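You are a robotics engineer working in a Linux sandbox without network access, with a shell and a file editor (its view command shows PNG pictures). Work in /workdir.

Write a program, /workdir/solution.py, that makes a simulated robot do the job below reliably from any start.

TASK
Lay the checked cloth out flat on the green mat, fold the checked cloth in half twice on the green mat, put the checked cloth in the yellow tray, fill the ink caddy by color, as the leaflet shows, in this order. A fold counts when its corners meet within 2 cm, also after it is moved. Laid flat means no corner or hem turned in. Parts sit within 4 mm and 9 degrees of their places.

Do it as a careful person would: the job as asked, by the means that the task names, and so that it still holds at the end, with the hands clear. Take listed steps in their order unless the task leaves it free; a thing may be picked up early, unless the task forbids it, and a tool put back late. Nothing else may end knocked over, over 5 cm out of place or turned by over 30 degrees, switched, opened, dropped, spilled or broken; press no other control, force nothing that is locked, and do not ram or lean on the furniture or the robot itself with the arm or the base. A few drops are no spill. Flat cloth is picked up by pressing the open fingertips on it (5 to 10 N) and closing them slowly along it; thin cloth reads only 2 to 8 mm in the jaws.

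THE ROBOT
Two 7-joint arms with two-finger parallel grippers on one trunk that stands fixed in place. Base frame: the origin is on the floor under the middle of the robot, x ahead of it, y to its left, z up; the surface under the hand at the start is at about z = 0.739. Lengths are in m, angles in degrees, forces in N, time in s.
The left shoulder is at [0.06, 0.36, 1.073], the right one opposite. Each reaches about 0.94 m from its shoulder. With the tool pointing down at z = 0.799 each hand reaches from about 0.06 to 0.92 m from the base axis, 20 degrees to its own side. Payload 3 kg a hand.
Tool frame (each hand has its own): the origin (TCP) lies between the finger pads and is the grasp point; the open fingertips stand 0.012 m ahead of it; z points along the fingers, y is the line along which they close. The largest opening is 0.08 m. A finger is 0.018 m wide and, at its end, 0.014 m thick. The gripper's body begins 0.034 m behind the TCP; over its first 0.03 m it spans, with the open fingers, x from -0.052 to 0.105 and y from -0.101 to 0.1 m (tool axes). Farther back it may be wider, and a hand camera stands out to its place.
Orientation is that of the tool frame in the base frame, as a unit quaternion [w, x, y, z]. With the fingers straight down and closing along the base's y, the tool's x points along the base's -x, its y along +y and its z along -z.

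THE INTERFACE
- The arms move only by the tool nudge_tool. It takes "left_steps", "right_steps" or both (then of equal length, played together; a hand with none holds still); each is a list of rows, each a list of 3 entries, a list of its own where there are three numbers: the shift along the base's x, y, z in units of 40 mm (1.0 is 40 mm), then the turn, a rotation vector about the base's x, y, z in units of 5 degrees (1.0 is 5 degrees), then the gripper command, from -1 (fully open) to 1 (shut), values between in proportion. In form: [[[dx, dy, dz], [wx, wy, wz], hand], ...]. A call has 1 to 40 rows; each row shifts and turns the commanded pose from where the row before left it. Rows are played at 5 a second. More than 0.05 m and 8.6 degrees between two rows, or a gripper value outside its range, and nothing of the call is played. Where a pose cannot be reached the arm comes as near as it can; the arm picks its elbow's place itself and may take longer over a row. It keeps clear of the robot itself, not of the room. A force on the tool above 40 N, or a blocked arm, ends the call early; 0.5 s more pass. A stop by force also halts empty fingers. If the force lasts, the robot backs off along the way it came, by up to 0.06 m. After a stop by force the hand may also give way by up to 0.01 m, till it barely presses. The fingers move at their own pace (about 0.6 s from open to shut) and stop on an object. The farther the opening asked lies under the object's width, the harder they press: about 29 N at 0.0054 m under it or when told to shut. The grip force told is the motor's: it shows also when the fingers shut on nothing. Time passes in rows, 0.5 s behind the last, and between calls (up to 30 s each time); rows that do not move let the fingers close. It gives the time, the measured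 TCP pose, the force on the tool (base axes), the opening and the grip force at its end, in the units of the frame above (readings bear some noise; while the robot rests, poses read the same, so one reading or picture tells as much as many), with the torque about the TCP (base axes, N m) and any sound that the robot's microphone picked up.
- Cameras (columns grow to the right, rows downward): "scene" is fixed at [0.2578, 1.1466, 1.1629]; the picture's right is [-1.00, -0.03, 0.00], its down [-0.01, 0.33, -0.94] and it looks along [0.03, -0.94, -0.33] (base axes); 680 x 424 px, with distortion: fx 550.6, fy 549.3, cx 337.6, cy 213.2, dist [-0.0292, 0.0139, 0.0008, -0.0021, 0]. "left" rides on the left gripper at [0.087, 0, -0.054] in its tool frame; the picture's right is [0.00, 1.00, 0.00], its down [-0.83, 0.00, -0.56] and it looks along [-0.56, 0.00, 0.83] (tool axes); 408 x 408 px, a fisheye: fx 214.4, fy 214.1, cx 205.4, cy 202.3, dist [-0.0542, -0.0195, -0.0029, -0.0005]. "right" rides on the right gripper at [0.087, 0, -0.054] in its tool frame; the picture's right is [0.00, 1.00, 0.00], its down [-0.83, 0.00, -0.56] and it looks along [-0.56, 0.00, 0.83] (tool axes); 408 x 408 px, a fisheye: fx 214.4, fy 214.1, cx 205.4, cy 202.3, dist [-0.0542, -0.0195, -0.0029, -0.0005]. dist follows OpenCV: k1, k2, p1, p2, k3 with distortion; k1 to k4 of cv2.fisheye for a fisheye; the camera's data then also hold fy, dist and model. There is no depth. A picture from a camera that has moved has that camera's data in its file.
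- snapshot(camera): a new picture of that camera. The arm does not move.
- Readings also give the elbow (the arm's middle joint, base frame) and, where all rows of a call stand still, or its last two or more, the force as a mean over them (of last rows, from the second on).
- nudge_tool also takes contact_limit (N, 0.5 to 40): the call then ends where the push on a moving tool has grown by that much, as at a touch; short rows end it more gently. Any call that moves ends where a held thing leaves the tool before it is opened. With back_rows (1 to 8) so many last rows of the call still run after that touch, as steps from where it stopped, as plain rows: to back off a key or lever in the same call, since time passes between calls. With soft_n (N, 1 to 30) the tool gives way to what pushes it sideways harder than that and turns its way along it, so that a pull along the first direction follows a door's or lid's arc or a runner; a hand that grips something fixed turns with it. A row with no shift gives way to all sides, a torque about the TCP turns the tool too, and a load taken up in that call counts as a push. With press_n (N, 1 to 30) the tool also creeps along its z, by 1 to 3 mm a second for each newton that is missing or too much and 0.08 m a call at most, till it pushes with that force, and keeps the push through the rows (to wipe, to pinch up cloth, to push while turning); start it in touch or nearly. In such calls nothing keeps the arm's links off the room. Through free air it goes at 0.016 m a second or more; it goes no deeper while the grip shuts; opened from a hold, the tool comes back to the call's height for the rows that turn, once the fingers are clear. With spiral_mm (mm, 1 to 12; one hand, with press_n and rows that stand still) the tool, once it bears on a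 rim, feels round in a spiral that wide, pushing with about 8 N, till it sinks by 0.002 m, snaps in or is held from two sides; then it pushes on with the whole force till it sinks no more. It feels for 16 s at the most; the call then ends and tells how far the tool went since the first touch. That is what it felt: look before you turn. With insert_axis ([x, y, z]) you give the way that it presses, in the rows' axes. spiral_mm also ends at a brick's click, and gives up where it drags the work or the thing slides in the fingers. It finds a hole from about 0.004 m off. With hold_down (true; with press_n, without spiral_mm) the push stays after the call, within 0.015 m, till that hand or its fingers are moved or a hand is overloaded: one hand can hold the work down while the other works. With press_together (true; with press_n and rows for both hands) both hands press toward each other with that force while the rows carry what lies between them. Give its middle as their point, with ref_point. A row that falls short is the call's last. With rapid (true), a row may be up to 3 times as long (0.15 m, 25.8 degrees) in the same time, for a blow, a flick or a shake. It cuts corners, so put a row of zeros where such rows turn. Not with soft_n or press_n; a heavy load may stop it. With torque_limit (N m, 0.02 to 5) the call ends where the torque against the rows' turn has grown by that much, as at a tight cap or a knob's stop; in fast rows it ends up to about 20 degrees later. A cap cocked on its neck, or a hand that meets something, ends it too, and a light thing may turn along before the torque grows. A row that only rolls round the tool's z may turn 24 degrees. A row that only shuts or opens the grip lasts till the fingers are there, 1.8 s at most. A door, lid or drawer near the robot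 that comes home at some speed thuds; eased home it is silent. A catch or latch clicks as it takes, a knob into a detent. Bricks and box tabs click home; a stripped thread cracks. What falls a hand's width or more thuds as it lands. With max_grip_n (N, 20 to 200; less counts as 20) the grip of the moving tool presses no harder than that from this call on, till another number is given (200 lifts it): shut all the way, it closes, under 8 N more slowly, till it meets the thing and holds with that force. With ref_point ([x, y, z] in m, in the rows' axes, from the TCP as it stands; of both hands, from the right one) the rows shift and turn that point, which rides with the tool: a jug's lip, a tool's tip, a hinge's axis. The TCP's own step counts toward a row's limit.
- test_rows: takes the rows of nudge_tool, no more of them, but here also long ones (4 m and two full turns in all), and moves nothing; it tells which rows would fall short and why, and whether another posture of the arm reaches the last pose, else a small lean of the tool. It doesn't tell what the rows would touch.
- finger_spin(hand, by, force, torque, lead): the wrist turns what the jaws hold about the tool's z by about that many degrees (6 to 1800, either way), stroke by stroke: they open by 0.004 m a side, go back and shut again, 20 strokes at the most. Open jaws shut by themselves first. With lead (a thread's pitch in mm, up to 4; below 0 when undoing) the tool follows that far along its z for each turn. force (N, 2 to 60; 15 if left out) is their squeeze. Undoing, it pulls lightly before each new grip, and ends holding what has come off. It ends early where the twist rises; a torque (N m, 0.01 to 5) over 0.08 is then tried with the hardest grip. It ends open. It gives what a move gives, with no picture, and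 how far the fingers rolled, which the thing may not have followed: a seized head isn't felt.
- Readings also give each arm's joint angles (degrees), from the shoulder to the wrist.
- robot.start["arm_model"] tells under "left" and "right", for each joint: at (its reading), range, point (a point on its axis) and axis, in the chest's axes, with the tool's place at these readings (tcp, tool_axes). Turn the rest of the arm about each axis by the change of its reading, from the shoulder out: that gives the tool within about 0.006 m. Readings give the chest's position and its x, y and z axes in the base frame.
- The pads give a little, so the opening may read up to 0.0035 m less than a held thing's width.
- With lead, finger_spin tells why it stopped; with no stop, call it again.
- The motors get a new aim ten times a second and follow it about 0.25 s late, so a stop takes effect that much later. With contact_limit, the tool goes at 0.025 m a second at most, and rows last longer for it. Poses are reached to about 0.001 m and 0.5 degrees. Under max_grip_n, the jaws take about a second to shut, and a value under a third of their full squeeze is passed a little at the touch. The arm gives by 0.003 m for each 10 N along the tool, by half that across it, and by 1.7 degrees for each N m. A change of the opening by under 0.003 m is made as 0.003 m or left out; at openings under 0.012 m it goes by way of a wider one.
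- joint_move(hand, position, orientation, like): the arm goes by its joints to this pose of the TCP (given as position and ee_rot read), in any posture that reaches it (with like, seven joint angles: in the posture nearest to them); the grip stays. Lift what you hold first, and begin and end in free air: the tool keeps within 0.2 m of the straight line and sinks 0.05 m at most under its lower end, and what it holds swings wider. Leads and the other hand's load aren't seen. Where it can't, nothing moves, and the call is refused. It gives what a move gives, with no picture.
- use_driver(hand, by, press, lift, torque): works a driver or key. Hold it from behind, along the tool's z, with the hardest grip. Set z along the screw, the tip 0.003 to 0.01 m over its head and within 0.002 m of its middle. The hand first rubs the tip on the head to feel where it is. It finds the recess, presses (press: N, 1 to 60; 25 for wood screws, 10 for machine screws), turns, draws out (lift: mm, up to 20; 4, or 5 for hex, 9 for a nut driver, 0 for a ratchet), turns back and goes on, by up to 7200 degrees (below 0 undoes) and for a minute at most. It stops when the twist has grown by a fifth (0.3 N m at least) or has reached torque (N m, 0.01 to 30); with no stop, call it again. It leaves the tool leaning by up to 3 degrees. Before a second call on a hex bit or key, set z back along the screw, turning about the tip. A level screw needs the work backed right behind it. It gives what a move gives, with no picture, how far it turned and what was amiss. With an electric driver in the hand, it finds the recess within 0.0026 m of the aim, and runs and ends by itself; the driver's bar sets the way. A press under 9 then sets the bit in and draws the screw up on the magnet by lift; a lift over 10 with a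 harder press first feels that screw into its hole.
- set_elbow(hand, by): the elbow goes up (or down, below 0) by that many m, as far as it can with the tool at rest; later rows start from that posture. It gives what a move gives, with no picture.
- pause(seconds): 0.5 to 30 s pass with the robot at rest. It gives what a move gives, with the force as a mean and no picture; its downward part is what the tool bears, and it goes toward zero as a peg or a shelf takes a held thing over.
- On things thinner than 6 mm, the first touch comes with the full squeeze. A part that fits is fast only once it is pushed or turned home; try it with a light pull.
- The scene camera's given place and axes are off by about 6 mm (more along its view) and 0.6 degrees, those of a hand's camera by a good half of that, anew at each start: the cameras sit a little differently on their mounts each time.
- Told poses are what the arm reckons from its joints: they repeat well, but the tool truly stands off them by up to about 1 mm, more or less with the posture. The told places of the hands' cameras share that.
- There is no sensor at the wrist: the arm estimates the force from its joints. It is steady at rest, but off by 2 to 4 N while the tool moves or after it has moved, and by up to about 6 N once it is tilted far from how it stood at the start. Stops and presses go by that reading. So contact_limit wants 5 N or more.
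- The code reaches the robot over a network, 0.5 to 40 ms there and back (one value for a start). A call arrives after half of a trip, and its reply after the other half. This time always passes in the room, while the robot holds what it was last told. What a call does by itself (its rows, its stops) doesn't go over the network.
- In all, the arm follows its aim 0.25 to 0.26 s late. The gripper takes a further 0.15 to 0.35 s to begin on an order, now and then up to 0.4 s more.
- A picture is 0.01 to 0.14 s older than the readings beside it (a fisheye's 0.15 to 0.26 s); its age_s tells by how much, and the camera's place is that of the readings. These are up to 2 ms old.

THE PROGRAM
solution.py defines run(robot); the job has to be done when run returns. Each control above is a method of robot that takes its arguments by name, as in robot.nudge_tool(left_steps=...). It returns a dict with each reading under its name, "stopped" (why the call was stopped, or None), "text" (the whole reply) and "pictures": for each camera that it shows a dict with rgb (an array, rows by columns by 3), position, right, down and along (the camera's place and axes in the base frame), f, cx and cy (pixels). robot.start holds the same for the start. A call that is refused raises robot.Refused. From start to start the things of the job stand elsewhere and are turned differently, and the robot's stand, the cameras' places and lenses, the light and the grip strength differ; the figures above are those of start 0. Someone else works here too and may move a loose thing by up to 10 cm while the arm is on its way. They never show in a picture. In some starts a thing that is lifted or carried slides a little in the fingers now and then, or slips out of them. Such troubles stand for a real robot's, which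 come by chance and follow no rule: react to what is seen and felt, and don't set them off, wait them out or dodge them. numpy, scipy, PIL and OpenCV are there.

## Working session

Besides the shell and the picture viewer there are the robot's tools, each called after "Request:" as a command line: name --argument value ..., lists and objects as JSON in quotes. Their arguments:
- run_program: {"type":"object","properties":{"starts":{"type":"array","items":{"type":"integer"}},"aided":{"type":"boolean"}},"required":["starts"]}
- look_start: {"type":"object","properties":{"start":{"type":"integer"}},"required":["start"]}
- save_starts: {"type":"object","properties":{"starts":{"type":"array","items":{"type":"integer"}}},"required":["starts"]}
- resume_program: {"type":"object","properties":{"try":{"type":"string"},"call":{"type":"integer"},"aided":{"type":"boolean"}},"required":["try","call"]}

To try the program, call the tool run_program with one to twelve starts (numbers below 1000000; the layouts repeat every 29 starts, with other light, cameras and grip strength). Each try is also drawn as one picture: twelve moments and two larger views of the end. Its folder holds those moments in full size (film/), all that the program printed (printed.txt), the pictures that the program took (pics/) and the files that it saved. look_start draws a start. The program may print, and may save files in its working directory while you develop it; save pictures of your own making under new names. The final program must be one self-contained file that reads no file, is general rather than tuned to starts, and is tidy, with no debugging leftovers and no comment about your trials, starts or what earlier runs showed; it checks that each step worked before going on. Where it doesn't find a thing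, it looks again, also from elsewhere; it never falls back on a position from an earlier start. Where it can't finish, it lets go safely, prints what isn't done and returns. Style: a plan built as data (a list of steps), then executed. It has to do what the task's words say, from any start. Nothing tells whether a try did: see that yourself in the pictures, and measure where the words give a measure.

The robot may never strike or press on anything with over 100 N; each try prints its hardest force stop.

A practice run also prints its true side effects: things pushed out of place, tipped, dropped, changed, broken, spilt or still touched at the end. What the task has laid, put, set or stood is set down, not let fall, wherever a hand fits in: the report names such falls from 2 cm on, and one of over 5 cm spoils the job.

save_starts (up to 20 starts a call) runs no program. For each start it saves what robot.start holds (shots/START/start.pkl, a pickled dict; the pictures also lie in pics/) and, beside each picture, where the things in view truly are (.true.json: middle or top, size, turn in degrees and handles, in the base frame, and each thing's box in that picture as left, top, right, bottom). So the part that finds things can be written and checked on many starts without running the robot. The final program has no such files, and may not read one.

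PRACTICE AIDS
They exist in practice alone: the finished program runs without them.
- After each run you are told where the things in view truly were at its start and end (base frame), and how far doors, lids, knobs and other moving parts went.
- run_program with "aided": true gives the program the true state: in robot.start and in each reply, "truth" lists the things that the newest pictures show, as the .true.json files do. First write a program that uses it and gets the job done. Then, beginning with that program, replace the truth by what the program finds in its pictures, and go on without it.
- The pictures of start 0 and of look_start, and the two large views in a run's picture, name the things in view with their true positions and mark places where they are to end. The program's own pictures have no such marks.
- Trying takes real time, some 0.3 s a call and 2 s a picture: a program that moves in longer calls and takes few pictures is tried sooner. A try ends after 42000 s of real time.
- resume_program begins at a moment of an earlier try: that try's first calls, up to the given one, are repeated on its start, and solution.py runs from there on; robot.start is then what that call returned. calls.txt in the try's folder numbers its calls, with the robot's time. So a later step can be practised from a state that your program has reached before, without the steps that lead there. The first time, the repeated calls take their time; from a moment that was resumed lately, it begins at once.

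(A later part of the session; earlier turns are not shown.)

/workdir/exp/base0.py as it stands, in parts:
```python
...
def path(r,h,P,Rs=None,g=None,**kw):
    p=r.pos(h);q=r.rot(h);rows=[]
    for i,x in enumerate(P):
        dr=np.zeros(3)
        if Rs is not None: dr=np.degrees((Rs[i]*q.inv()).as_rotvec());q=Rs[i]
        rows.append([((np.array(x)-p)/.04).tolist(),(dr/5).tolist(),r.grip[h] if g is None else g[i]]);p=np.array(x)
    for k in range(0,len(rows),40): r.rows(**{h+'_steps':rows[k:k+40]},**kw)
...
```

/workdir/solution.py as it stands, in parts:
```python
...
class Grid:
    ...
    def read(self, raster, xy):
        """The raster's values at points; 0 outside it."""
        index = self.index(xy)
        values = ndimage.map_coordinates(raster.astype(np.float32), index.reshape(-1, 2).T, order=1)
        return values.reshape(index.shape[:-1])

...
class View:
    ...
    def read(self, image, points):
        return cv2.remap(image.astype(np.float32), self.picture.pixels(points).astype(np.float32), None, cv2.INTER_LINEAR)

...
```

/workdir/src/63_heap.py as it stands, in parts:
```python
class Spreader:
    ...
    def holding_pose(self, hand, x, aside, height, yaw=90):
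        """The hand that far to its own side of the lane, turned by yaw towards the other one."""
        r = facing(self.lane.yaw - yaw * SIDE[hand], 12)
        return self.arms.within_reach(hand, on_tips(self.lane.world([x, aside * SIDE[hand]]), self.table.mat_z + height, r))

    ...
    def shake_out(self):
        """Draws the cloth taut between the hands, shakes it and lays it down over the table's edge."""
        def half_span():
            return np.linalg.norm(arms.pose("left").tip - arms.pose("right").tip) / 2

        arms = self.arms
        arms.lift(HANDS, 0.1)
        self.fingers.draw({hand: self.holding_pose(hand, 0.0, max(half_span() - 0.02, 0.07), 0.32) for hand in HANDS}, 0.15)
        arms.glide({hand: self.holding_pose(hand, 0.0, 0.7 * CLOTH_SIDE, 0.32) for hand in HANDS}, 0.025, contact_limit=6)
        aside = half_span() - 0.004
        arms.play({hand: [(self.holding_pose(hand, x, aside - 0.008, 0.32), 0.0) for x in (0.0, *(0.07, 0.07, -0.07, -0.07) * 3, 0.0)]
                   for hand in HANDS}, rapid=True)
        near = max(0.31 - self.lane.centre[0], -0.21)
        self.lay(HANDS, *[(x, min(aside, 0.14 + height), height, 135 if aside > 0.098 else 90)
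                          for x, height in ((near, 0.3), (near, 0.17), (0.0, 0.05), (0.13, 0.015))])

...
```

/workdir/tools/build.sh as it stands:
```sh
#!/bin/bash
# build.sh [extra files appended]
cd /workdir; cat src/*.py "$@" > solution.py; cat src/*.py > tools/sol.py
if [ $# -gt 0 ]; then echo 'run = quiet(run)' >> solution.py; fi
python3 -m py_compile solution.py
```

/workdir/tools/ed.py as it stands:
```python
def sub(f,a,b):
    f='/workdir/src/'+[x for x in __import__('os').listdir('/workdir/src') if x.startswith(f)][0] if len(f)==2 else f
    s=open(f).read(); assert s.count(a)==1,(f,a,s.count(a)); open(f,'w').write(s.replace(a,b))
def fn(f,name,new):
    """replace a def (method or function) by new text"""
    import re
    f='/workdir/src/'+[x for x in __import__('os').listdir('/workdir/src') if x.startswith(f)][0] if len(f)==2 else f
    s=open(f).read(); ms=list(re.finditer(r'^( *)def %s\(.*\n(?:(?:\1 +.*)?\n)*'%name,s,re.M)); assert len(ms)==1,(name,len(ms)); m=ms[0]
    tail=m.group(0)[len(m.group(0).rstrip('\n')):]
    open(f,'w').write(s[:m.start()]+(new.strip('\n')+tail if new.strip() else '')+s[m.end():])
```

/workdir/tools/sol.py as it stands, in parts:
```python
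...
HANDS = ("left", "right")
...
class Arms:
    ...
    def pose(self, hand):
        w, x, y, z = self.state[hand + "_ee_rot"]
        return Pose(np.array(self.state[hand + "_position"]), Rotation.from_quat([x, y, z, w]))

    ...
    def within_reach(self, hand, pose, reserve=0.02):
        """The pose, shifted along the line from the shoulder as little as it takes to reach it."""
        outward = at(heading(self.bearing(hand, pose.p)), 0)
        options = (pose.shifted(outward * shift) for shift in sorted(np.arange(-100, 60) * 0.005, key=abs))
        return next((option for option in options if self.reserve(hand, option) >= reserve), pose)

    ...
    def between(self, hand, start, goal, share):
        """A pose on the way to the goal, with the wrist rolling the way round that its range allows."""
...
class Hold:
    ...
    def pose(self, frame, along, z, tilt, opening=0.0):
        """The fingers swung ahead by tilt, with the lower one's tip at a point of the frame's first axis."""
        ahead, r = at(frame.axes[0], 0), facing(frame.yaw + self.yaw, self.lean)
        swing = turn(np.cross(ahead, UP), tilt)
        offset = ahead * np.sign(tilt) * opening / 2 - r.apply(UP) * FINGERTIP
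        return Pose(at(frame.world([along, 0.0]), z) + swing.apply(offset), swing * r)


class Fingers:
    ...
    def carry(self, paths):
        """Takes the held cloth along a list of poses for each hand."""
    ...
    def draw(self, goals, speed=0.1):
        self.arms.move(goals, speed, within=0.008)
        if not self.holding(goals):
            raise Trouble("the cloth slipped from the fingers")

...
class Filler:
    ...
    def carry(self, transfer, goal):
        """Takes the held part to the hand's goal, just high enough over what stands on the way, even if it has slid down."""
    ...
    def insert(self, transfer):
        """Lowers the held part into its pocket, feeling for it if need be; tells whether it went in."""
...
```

```bash
cd /workdir && python3 - <<'E'
import sys
sys.path.insert(0,'tools')
from ed import *
fn('63','lay','''    def bring(self, hands, *place):
        """Takes the hands that hold the cloth to a holding pose, on a way that stays within their reach."""
        arms = self.arms
        self.fingers.carry({hand: [arms.within_reach(hand, arms.between(hand, arms.pose(hand), self.holding_pose(hand, *place), share))
                                   for share in np.linspace(0, 1, 40)] for hand in hands})

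    def lay(self, hands, *places):
        """Lays the hanging cloth down trailing, on a way through the given holding poses."""
        way = np.vstack([np.linspace(last, place, 14)[1:] for last, place in zip(places, places[1:])])
        self.bring(hands, *places[0])
        self.fingers.carry({hand: [self.holding_pose(hand, *place) for place in way] for hand in hands})
''')
sub('63','''        self.fingers.draw({hand: self.holding_pose(hand, 0.0, max(half_span() - 0.02, 0.07), 0.32) for hand in HANDS}, 0.15)
''','''        self.bring(HANDS, 0.0, max(half_span() - 0.02, 0.07), 0.32)
''')
E
cat src/63_heap.py | sed -n 40,85p; cat exp/e83.py; cat exp/e71.py; cat tools/hp.py
```

```text
                if self.fingers.holding([hand]):
                    return True
                self.arms.move({hand: pose.raised(0.1)}, opening=width)
        return False

    def holding_pose(self, hand, x, aside, height, yaw=90):
        """The hand that far to its own side of the lane, turned by yaw towards the other one."""
        r = facing(self.lane.yaw - yaw * SIDE[hand], 12)
        return self.arms.within_reach(hand, on_tips(self.lane.world([x, aside * SIDE[hand]]), self.table.mat_z + height, r))

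    def bring(self, hands, *place):
        """Takes the hands that hold the cloth to a holding pose, on a way that stays within their reach."""
        arms = self.arms
        self.fingers.carry({hand: [arms.within_reach(hand, arms.between(hand, arms.pose(hand), self.holding_pose(hand, *place), share))
                                   for share in np.linspace(0, 1, 40)] for hand in hands})

    def lay(self, hands, *places):
        """Lays the hanging cloth down trailing, on a way through the given holding poses."""
        way = np.vstack([np.linspace(last, place, 14)[1:] for last, place in zip(places, places[1:])])
        self.bring(hands, *places[0])
        self.fingers.carry({hand: [self.holding_pose(hand, *place) for place in way] for hand in hands})

    def trail(self, hand):
        """Lets the cloth hang from one hand and lays it across the mat, so that its lowest tip points to the other hand."""
        self.arms.lift([hand], 0.2)
        self.table.make_room(hand, self.lane.world([0.0, -0.21 * SIDE[hand]]))
        self.lay([hand], (0.0, -0.21, 0.42), (0.0, 0.1, 0.08), (0.0, 0.14, 0.03))

    def shake_out(self):
        """Draws the cloth taut between the hands, shakes it and lays it down over the table's edge."""
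        def half_span():
            return np.linalg.norm(arms.pose("left").tip - arms.pose("right").tip) / 2

        arms = self.arms
        arms.lift(HANDS, 0.1)
        self.bring(HANDS, 0.0, max(half_span() - 0.02, 0.07), 0.32)
        arms.glide({hand: self.holding_pose(hand, 0.0, 0.7 * CLOTH_SIDE, 0.32) for hand in HANDS}, 0.025, contact_limit=6)
        aside = half_span() - 0.004
        arms.play({hand: [(self.holding_pose(hand, x, aside - 0.008, 0.32), 0.0) for x in (0.0, *(0.07, 0.07, -0.07, -0.07) * 3, 0.0)]
                   for hand in HANDS}, rapid=True)
        near = max(0.31 - self.lane.centre[0], -0.21)
        self.lay(HANDS, *[(x, min(aside, 0.14 + height), height, 135 if aside > 0.098 else 90)
                          for x, height in ((near, 0.3), (near, 0.17), (0.0, 0.05), (0.13, 0.015))])

    def spread(self, sight):
        """Ends with the cloth lying mostly open on the mat. Each time that it is laid down, its other face comes up."""
_mp2=make_plan
def make_plan(r):
    p=_mp2(r);p=p[:5]+p[-1:]
    for s in p: s.attempts=1
    p[1].attempts=3
    return p
PLEAT_WIDTH=0.039;PLEAT_LEAD={'left':0.0005,'right':0.0005}
_pt=Cloth.pull_taut
def _p(self,*a): _pt(self,*a);hrep(self.table,'ROUND pt')
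Cloth.pull_taut=_p
_ex=execute
def execute(plan,troubles):
    if len(plan)>2:
        act=plan[2].act
        def once(): plan[1].attempts=0;act()
        plan[2].act=once
    _ex(plan,troubles);return []
_print2=print
def print(*a,**k):
    if 'file' in k: return _print(*a,**k)
    log('>>',*a)
_lay=Spreader.lay
def _l(self,hands,*p):
    A=self.arms;s='ROUND '+' '.join('%s%.1f'%(h[0],1000*A.opening(h)) for h in hands)+' span %.0f'%(2000*p[0][1])
    _lay(self,hands,*p);hrep(self.table,s)
Spreader.lay=_l
_su=Cloth.square_up
def _s(self,*a): _su(self,*a);hrep(self.table,'square_up');log('   SQ',fold_report())
Cloth.square_up=_s
import sys,re,glob,collections
for d in sorted(glob.glob('/workdir/runs/%s*'%sys.argv[1])):
    out=[];bad=collections.Counter()
    for l in open(d+'/log.txt'):
        l=l.rstrip()
        if m:=re.match(r'\d+ (c\d+) (#\d+) ROUND (.*) \[\[.*\]\] (\S+)',l): out.append('%s%s %s %s'%(m[1],m[2],m[3].replace('span ',''),m[4][1:]))
        elif m:=re.match(r'\s+!! \S+ (\S+) (.*)',l):
            k=re.search(r'stretched|other arm|the oth|joint \d|passed its limit|blocked|left the tool',m[2]);bad[m[1].split('.')[0]+':'+(k[0] if k else m[2][:25])]+=1
        elif re.match(r'>> [TC]',l): out.append(l[3:50])
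        elif 'SQ' in l: out.append(l.strip())
        elif m:=re.match(r'\d+ (c\d+) (#\d+) (pat|fold_again|stow) (.*?)( x-?\d+)? top',l): out.append(' '.join(m.groups()[:4]))
    print(d.split('/')[-1],'|'.join(out),dict(bad) or '')
```

```bash
cd /workdir && cat exp/dev.py exp/devh.py exp/devc.py exp/e47.py | head -220; cat src/50_sight.py
```

```text
# ---- development hooks
import pickle, os, time, sys, traceback
_T0 = time.time(); _N = [0]; TRUTH = {}
np.set_printoptions(precision=4, suppress=True, linewidth=200)
def log(*a):
    with open('log.txt', 'a') as f: print(*a, file=f)
_picture = Arms.picture
def _pic(self, hand):
    o = self.robot.snapshot(camera=hand)
    for t in o.get('truth') or []: TRUTH.setdefault(t['name'], {}).update(t)
    p = Picture(o["pictures"][hand], self.pose(hand), self.opening(hand), self.mount[hand])
    names = [f.name for f in traceback.extract_stack()[:-1] if f.filename == __file__ or 'solution' in f.filename]
    names = [n for n in names if n not in ('run', 'look_at', 'look_from', '<listcomp>', '<lambda>', '_w')]
    _N[0] += 1; p.number = _N[0]
    pickle.dump(dict(o, tool=(p.tool.p, p.tool.r.as_quat()), opening=p.opening, mount=self.mount[hand], clock=self.state['clock'], table=getattr(self, 'tab', None) and self.tab.mat and (self.tab.mat.centre, self.tab.mat.size, self.tab.mat.yaw, self.tab.mat_z)),
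                open('snap%03d_%s_%s.pkl' % (_N[0], hand[0], '.'.join(names[-2:])), 'wb'))
    return p
Arms.picture = _pic
_play = Arms.play
def _pl(self, tracks, **k):
    s = _play(self, tracks, **k)
    extra = [l for l in self.state['text'].split('\n') if not l.startswith(('stops so far', 'left_', 'right_', 'chest', 'clock', 'left joints', 'right joints'))]
    with open('moves.txt', 'a') as f:
        print('%.1f' % self.state['clock'], '%.0f' % (time.time() - _T0), '.'.join(x.name for x in traceback.extract_stack()[-5:-1]), k, *[(h, len(t), t[-1][0].p, self.pose(h).p, '%.1f' % self.pose(h).gap(t[-1][0])[1], self.opening(h), self.state[h + '_gripper_force'], self.state[h + '_contact_force'], self.state[h + '_joint angles']) for h, t in tracks.items()], extra, file=f)
    if extra and 'as much as was asked' not in extra[0] and not ('press_n' in k and 'left the tool' in extra[0]): log('   !! %.1f' % self.state['clock'], '.'.join(x.name for x in traceback.extract_stack()[-4:-1]), ' | '.join(extra)[:110])
    return s
Arms.play = _pl
_tinit = Table.__init__
def _ti(self, arms): _tinit(self, arms); arms.tab = self
Table.__init__ = _ti
_survey = Table.survey
def _sv(self):
    key = '/workdir/exp/cal_%s.pkl' % os.getcwd().split('start')[-1]
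    if self.arms.robot.start.get('clock', 1) > 0:
        c, s, y, self.mat_z, self.arms.mount = pickle.load(open(key, 'rb')); self.mat = Rect(c, s, y); self.edge = -0.2045
        self.arms.asked_opening = {h: self.arms.opening(h) if self.arms.state[h + '_gripper_force'] < 2 else 0 for h in HANDS}
        return
    _survey(self)
    pickle.dump((self.mat.centre, self.mat.size, self.mat.yaw, self.mat_z, self.arms.mount), open(key, 'wb'))
    log('survey', self.mat, '%.4f' % self.mat_z, self.arms.mount, TRUTH.get('green mat'))
Table.survey = _sv
def true_cloth():
    return np.array(TRUTH['checked cloth']['own_corners']) if 'checked cloth' in TRUTH else None
def mm(v): return str((np.asarray(v) * 1000).round().astype(int).tolist()).replace(' ', '')
def variant():
    k = int(open('/workdir/exp/k').read()); open('/workdir/exp/k', 'w').write(str(k + 1)); return k
def scene(a, tag='', focus=None, zoom=70, quietly=False):
    o = a.robot.snapshot(camera='scene')
    for t in o.get('truth') or []: TRUTH.setdefault(t['name'], {}).update(t)
    _N[0] += 1
    c = TRUTH.get('checked cloth')
    if focus is None and c: focus = np.array(c['centre']) + [0, 0, 0.02]
    pickle.dump(dict(o, focus=focus, zoom=zoom), open('snap%03d_s_%s.pkl' % (_N[0], tag), 'wb'))
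    if c and tag and not quietly: log('  #%d %s' % (_N[0], tag), (true_cloth() * 1000).round().astype(int).tolist(), 'top', c['top_z'], 'open', c['lies_open'])
    return true_cloth()
def quiet(f):
    def _w(robot):
        try: f(robot)
        except Exception as e:
            open('crash.txt', 'w').write(traceback.format_exc()); print('CRASH', repr(e), [(x.name, x.lineno) for x in traceback.extract_tb(e.__traceback__)[-4:]])
    return _w
def fold_report():
    c = true_cloth() * 1000
    m, t = TRUTH['green mat'], TRUTH.get('yellow tray')
    ref = t if t and np.linalg.norm(c.mean(0)[:2] / 1000 - (t.get('centre') or t['top'])[:2]) < 0.14 else m
    c = np.c_[Rect(np.zeros(2), 0, wrap(ref['yaw'], 90)).local(c), c[:, 2]]
    D = np.linalg.norm(c[:, None] - c, axis=-1); P = np.linalg.norm((c[:, None] - c)[..., :2], axis=-1)
    if D.max() < 90: return 'ALL4 %.0f ' % D.max() + mm((c[[2, 3, 0]] - c[1]) / 1000) + ' x%.0f' % c[0, 0]
    for pairs in (((0, 1), (3, 2)), ((0, 3), (1, 2))):
        if max(D[p] for p in pairs) < 90: return 'HALF ' + mm([(c[i] - c[j]) / 1000 for i, j in pairs])
    return 'sides ' + str([int(D[i, i - 1]) for i in range(4)])
def watch(cls, name, pic=True):
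    f = getattr(cls, name)
    def _w(self, *a, **k):
        try: return f(self, *a, **k)
        finally:
            ar = self.arms
            aided = 'truth' in ar.robot.start
            if aided: scene(ar, name, quietly=True)
            log('%.0f' % ar.state['clock'], 'c%d' % _CALLS[0], '#%d' % _N[0], name, *[round(ar.opening(h) * 1000, 1) for h in HANDS if 0 < ar.opening(h) < 0.012], *([fold_report(), 'top %.0f' % (1000 * (TRUTH['checked cloth']['top_z'] - ar.tab.mat_z)), TRUTH['checked cloth']['lies_open']] if aided else []))
    setattr(cls, name, _w)
_CALLS = [0]
_ainit = Arms.__init__
class _Counted:
    def __init__(s, r): s._r = r
    def __getattr__(s, n):
        v = getattr(s._r, n)
        if n in ('start', 'Refused'): return v
        _CALLS[0] += 1; return v
def _ai(self, robot): _ainit(self, _Counted(robot))
Arms.__init__ = _ai
_sinit = Sight.__init__
def _si(self, table, pictures, *a, **k):
    _sinit(self, table, pictures, *a, **k); r = self.rect
    log('   sight', [p.number for p in pictures], 'at', mm(table.mat.local(r.centre)), 'size', mm(r.size), 'yaw %.1f' % (r.yaw - table.mat.yaw), 'area %.2f' % (self.area / CLOTH_SIDE ** 2), 'gaps', mm(self.corner_gaps()))
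Sight.__init__ = _si
_follow = Sight.follow
def _fo(self, frame, outline):
    m = _follow(self, frame, outline); log('   follow', mm(frame.local(m.world([0.15, 0])) - [0.15, 0]), '%.1f' % (m.yaw - frame.yaw)); return m
Sight.follow = _fo
WATCH = ('pinch', 'unpleat', 'pat', 'slide', 'let_go')
for _n in WATCH: watch(Fingers, _n)
watch(Fingers, 'take_overhang')
START = int(os.getcwd().split('start')[-1])
def closeup(t, xy, yaw, hand=None, h=0.022):
    a = t.arms; r = facing(yaw, 22)
    pose = on_tips(np.asarray(xy)[:2] + 0.005 * heading(yaw), t.mat_z + h, r)
    hand = hand or max(HANDS, key=lambda k: min(a.reserve(k, pose), 0.05) + 0.001 * SIDE[k])
    if a.reserve(hand, pose) < 0.01: return
    t.make_room(hand, xy); t.travel({hand: pose}, FULL_OPENING); a.picture(hand)
def loc(t):
    c=true_cloth();return mm(np.c_[t.mat.local(c),c[:,2]-t.mat_z])
def hrep(t,tag):
    scene(t.arms,tag,zoom=130,quietly=True);log('%.0f'%t.arms.state['clock'],'c%d'%_CALLS[0],'#%d'%_N[0],tag,loc(t),TRUTH['checked cloth']['lies_open'])
PRESS=8
_ch=Cloth.choose_hold
def _c(self,*a):
    r=_ch(self,*a);log('   hold',r[0].hand,r[0].yaw,r[0].lean,'%.2f'%r[1],r[2]);return r
Cloth.choose_hold=_c
_to=Fingers.take_overhang
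def _t(self,hold,*a):
    try: return _to(self,hold,*a)
    finally: self.arms.picture(hold.hand);log('   tilt %.0f'%np.degrees(np.arccos(-self.arms.pose(hold.hand).r.apply(UP)[2])))
Fingers.take_overhang=_t
def rep(a,tag):
    scene(a,tag,quietly=True);log('%.0f'%a.state['clock'],'c%d'%_CALLS[0],'#%d'%_N[0],tag,fold_report(),'top %.0f'%(1000*(TRUTH['checked cloth']['top_z']-a.tab.mat_z)))
def d_press(t,f,xy,yaw,force,rows=10,opening=0.0,floor=None,to=None,hands=HANDS):
    a=t.arms; floor=t.mat_z if floor is None else floor
    hand,rs=t.stance([xy]+([to] if to is not None else []),[yaw],hands); r=rs[0]
    t.make_room(hand,xy)
    p={hand:on_tips(xy,floor,r)}
    f.hover(p,opening);f.land(p)
    s=a.pose(hand); d=at(to-xy,0) if to is not None else np.zeros(3)
    a.play({hand:[(Pose(s.p+d*k,r),opening) for k in np.r_[0,np.linspace(0,1,rows)]]},press_n=force,insert_axis=[0,0,-1])
    rep(a,'  down')
    a.lift([hand],0.04)
class _S:
    def smooth(self, start, end, floor, hands=HANDS):
        """Smooths the cloth from start to end, in strokes of one finger while the other holds it down."""
        ahead, length = unit(end - start), np.linalg.norm(end - start) - FINGER_THICKNESS
        strokes = int(np.ceil(length / FULL_OPENING))
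        stride = length / strokes
        spots = [start + ahead * (FINGER_THICKNESS / 2 + stride * k) for k in range(strokes)]
        hand, rs = self.table.stance([xy + ahead * stride / 4 for xy in spots], [angle_of(ahead) + 90], hands)
        self.table.make_room(hand, min(start, end, key=lambda xy: SIDE[hand] * xy[1]))
        for xy, r in zip(spots, rs):
            pose = {hand: on_tips(xy, floor, r)}
            self.hover(pose, 0.002, 0.09 if xy is spots[0] else 0.0)
            self.land(pose)
            self.arms.play({hand: [(self.arms.pose(hand).shifted(at(ahead, 0) * opening / 2), opening)
                                   for opening in np.linspace(0.01, stride, 9)]}, press_n=PRESS, insert_axis=[0, 0, -1])
            self.arms.lift([hand], self.HOVER)

Fingers.smooth=_S.smooth
_print=print
def print(*a,**k):
    if 'file' in k: return _print(*a,**k)
    log('>>',*a)
    if not a[0].startswith('Done'): _print(*a)
for _n in ('fold_again','stow'): watch(Cloth,_n)
# ---------------------------------------------------------------- seeing the cloth and the tray

CLOTH_SIDE = 0.302
CLOTH_THICKNESS = 0.0011
CHECK_PERIOD = CLOTH_SIDE / 12
TRAY_SIDE = 0.195
TRAY_RIM = 0.028
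TRAY_FLOOR = 0.004


def table_view(table, pictures, z, cell):
    """The mat and the table to its left in the plan view, in true colours: grid, colours and what is in view."""
    mat = table.mat
    grid = Grid(Rect(mat.world([0.125, 0.22]), np.array([0.65, 0.96]), mat.yaw), cell)
    rgb, seen = plan_view(pictures, grid, z)
    return grid, without_cast(rgb, seen & (mat.inset(grid.xy) < -0.01)), seen


def tray_in(table, picture):
    """The tray's rim, fitted to those of its edges that nothing covers; None where too little of it shows."""
    grid, rgb, seen = table_view(table, [picture], table.z + TRAY_RIM, 0.002)
    patches = grid.patches(grid.opened(grid.closed(seen & (yellowness(rgb) > 0.1), 0.004), 0.004), 0.3 * TRAY_SIDE ** 2)
    if not patches:
        return None
    outline = grid.outline(patches[0])
    covered = grid.grown(~seen, 0.006) | grid.grown(grid.opened(redness(rgb) > 0.2, 0.002), 0.022)
    edges = outline[grid.read(covered, outline) < 0.5]
    box = Rect.around(outline)

    def placed(v):
        return Rect(box.centre + v[:2] / 1000, np.full(2, TRAY_SIDE), box.yaw + v[2])

    def misses(v):
        return 1000 * np.r_[placed(v).inset(edges), np.minimum(placed(v).inset(outline), 0)]

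    tray = placed(least_squares(misses, np.zeros(3), loss="soft_l1").x)
    return tray if np.sum(np.abs(tray.inset(edges)) < 0.005) * grid.cell > 1.5 * TRAY_SIDE else None


class Sight:
    """The cloth as the pictures show it in the plan view."""

    def __init__(self, table, pictures, height=0.002):
        grid, rgb, seen = table_view(table, pictures, table.mat_z + height, 0.0015)
        self.grid = grid
        yellow = grid.opened(seen & (yellowness(rgb) > 0.1), 0.006)
        laundry = grid.opened(seen & (blueness(rgb) > 0.1) & (table.mat.inset(grid.xy) < -0.005), 0.004)
        laundry = ndimage.binary_fill_holes(laundry)
        self.red = red = np.where(seen, redness(rgb), 0.0)
        checks = grid.opened(red > 0.2, 0.002)
        checked = grid.closed((red > 0.07) & grid.grown(checks, 0.012), 0.014)
        inset = table.mat.inset(grid.xy)
        mask = seen & (greenness(rgb) < 0.1) & (checked | (inset > 0.005)) & ~yellow & ~laundry
        patches = grid.patches(grid.opened(mask, 0.003) & grid.grown(checks, 0.03), 0.003)
        if not patches:
            raise Trouble("the cloth is not to be seen")
        self.mask = ndimage.binary_fill_holes(patches[0])
        self.area = grid.area(self.mask)
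        self.middle = grid.xy[self.mask].mean(0)
        self.outline = grid.outline(self.mask)
        self.edges = self.outline[grid.read(grid.grown(seen, -0.005), self.outline) > 0.5]
        self.at_laundry = self.outline[grid.read(grid.grown(laundry, 0.01), self.outline) > 0.5]
        self.rect = Rect.along(self.outline).seen_along(table.mat.yaw)

    def extent(self, frame, aside):
        """Where the cloth begins and ends along the frame's first axis, that far aside of it."""
        local = frame.local(self.outline)
        band = local[np.abs(local[:, 1] - aside) < 0.012, 0]
        if not (np.any(band < 0) and np.any(band > 0)):
            raise Trouble("the cloth does not lie as it should")
        return np.median(band[band < 0]), np.median(band[band > 0])

    def halfway(self, frame, aside):
        """The place along the frame's first axis that has as many checks before it as behind it."""
        begin, end = self.extent(frame, aside)
        band = Grid(Rect(frame.world([(begin + end) / 2, aside]), np.array([end - begin - 0.004, CHECK_PERIOD]),
                         frame.yaw), 0.001)
        stripes = self.grid.read(self.red, band.xy).mean(1)
        along = frame.local(band.xy[:, 0])[:, 0]
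        wave = (stripes - ndimage.gaussian_filter1d(stripes, 20)) * np.exp(-2j * np.pi * along / CHECK_PERIOD)
        phase = np.unwrap(np.angle(ndimage.gaussian_filter1d(wave, 14, mode="constant")))
        count = along / CHECK_PERIOD + phase / (2 * np.pi)
        stripe_edge = np.round(count[0] + count[-1] - 0.5) / 2 + 0.25
        return np.interp(stripe_edge, count, along)

    def corners(self):
        """The outline's outermost points towards the corners of its rectangle."""
        outward = np.sign(self.rect.local(self.rect.corners()))
        return self.outline[(self.rect.local(self.outline) @ outward.T).argmax(0)]

    def inward(self, tip):
        """The direction that leads into the cloth from a point of its outline."""
        xy = self.grid.xy[self.mask]
        return unit(xy[np.linalg.norm(xy - tip, axis=1) < 0.045].mean(0) - tip)

    def far_hem(self):
        """A frame between the two far corners, its first axis pointing away from the cloth."""
        left, right = self.corners()[[0, 3]]
        return Rect((left + right) / 2, self.rect.size, angle_of(left - right) - 90)

    def corner_gaps(self):
        """How far the cloth stays from each corner of its rectangle."""
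        return cKDTree(self.outline).query(self.rect.corners())[0]

    def follow(self, frame, outline):
        """Where a frame has gone, judged by a part of the outline that was seen with it before."""
        local, edges = frame.local(outline), cKDTree(self.edges)

        def moved(v):
            return Rect(frame.centre + v[:2] / 1000, frame.size, frame.yaw + v[2] / 2)

        def misses(v):
            return np.r_[edges.query(moved(v).world(local))[0] * 1000, 0.1 * v]

        v = np.zeros(3)
        for scale in (6.0, 1.5):
            v = least_squares(misses, v, loss="cauchy", f_scale=scale).x
        return moved(v)
```

```bash
cd /workdir && tools/build.sh exp/dev.py exp/devh.py exp/devc.py exp/e47.py exp/e71.py exp/e83.py && python3 -c "import ast;ast.parse(open('solution.py').read())"
```

```text
(no output)
```

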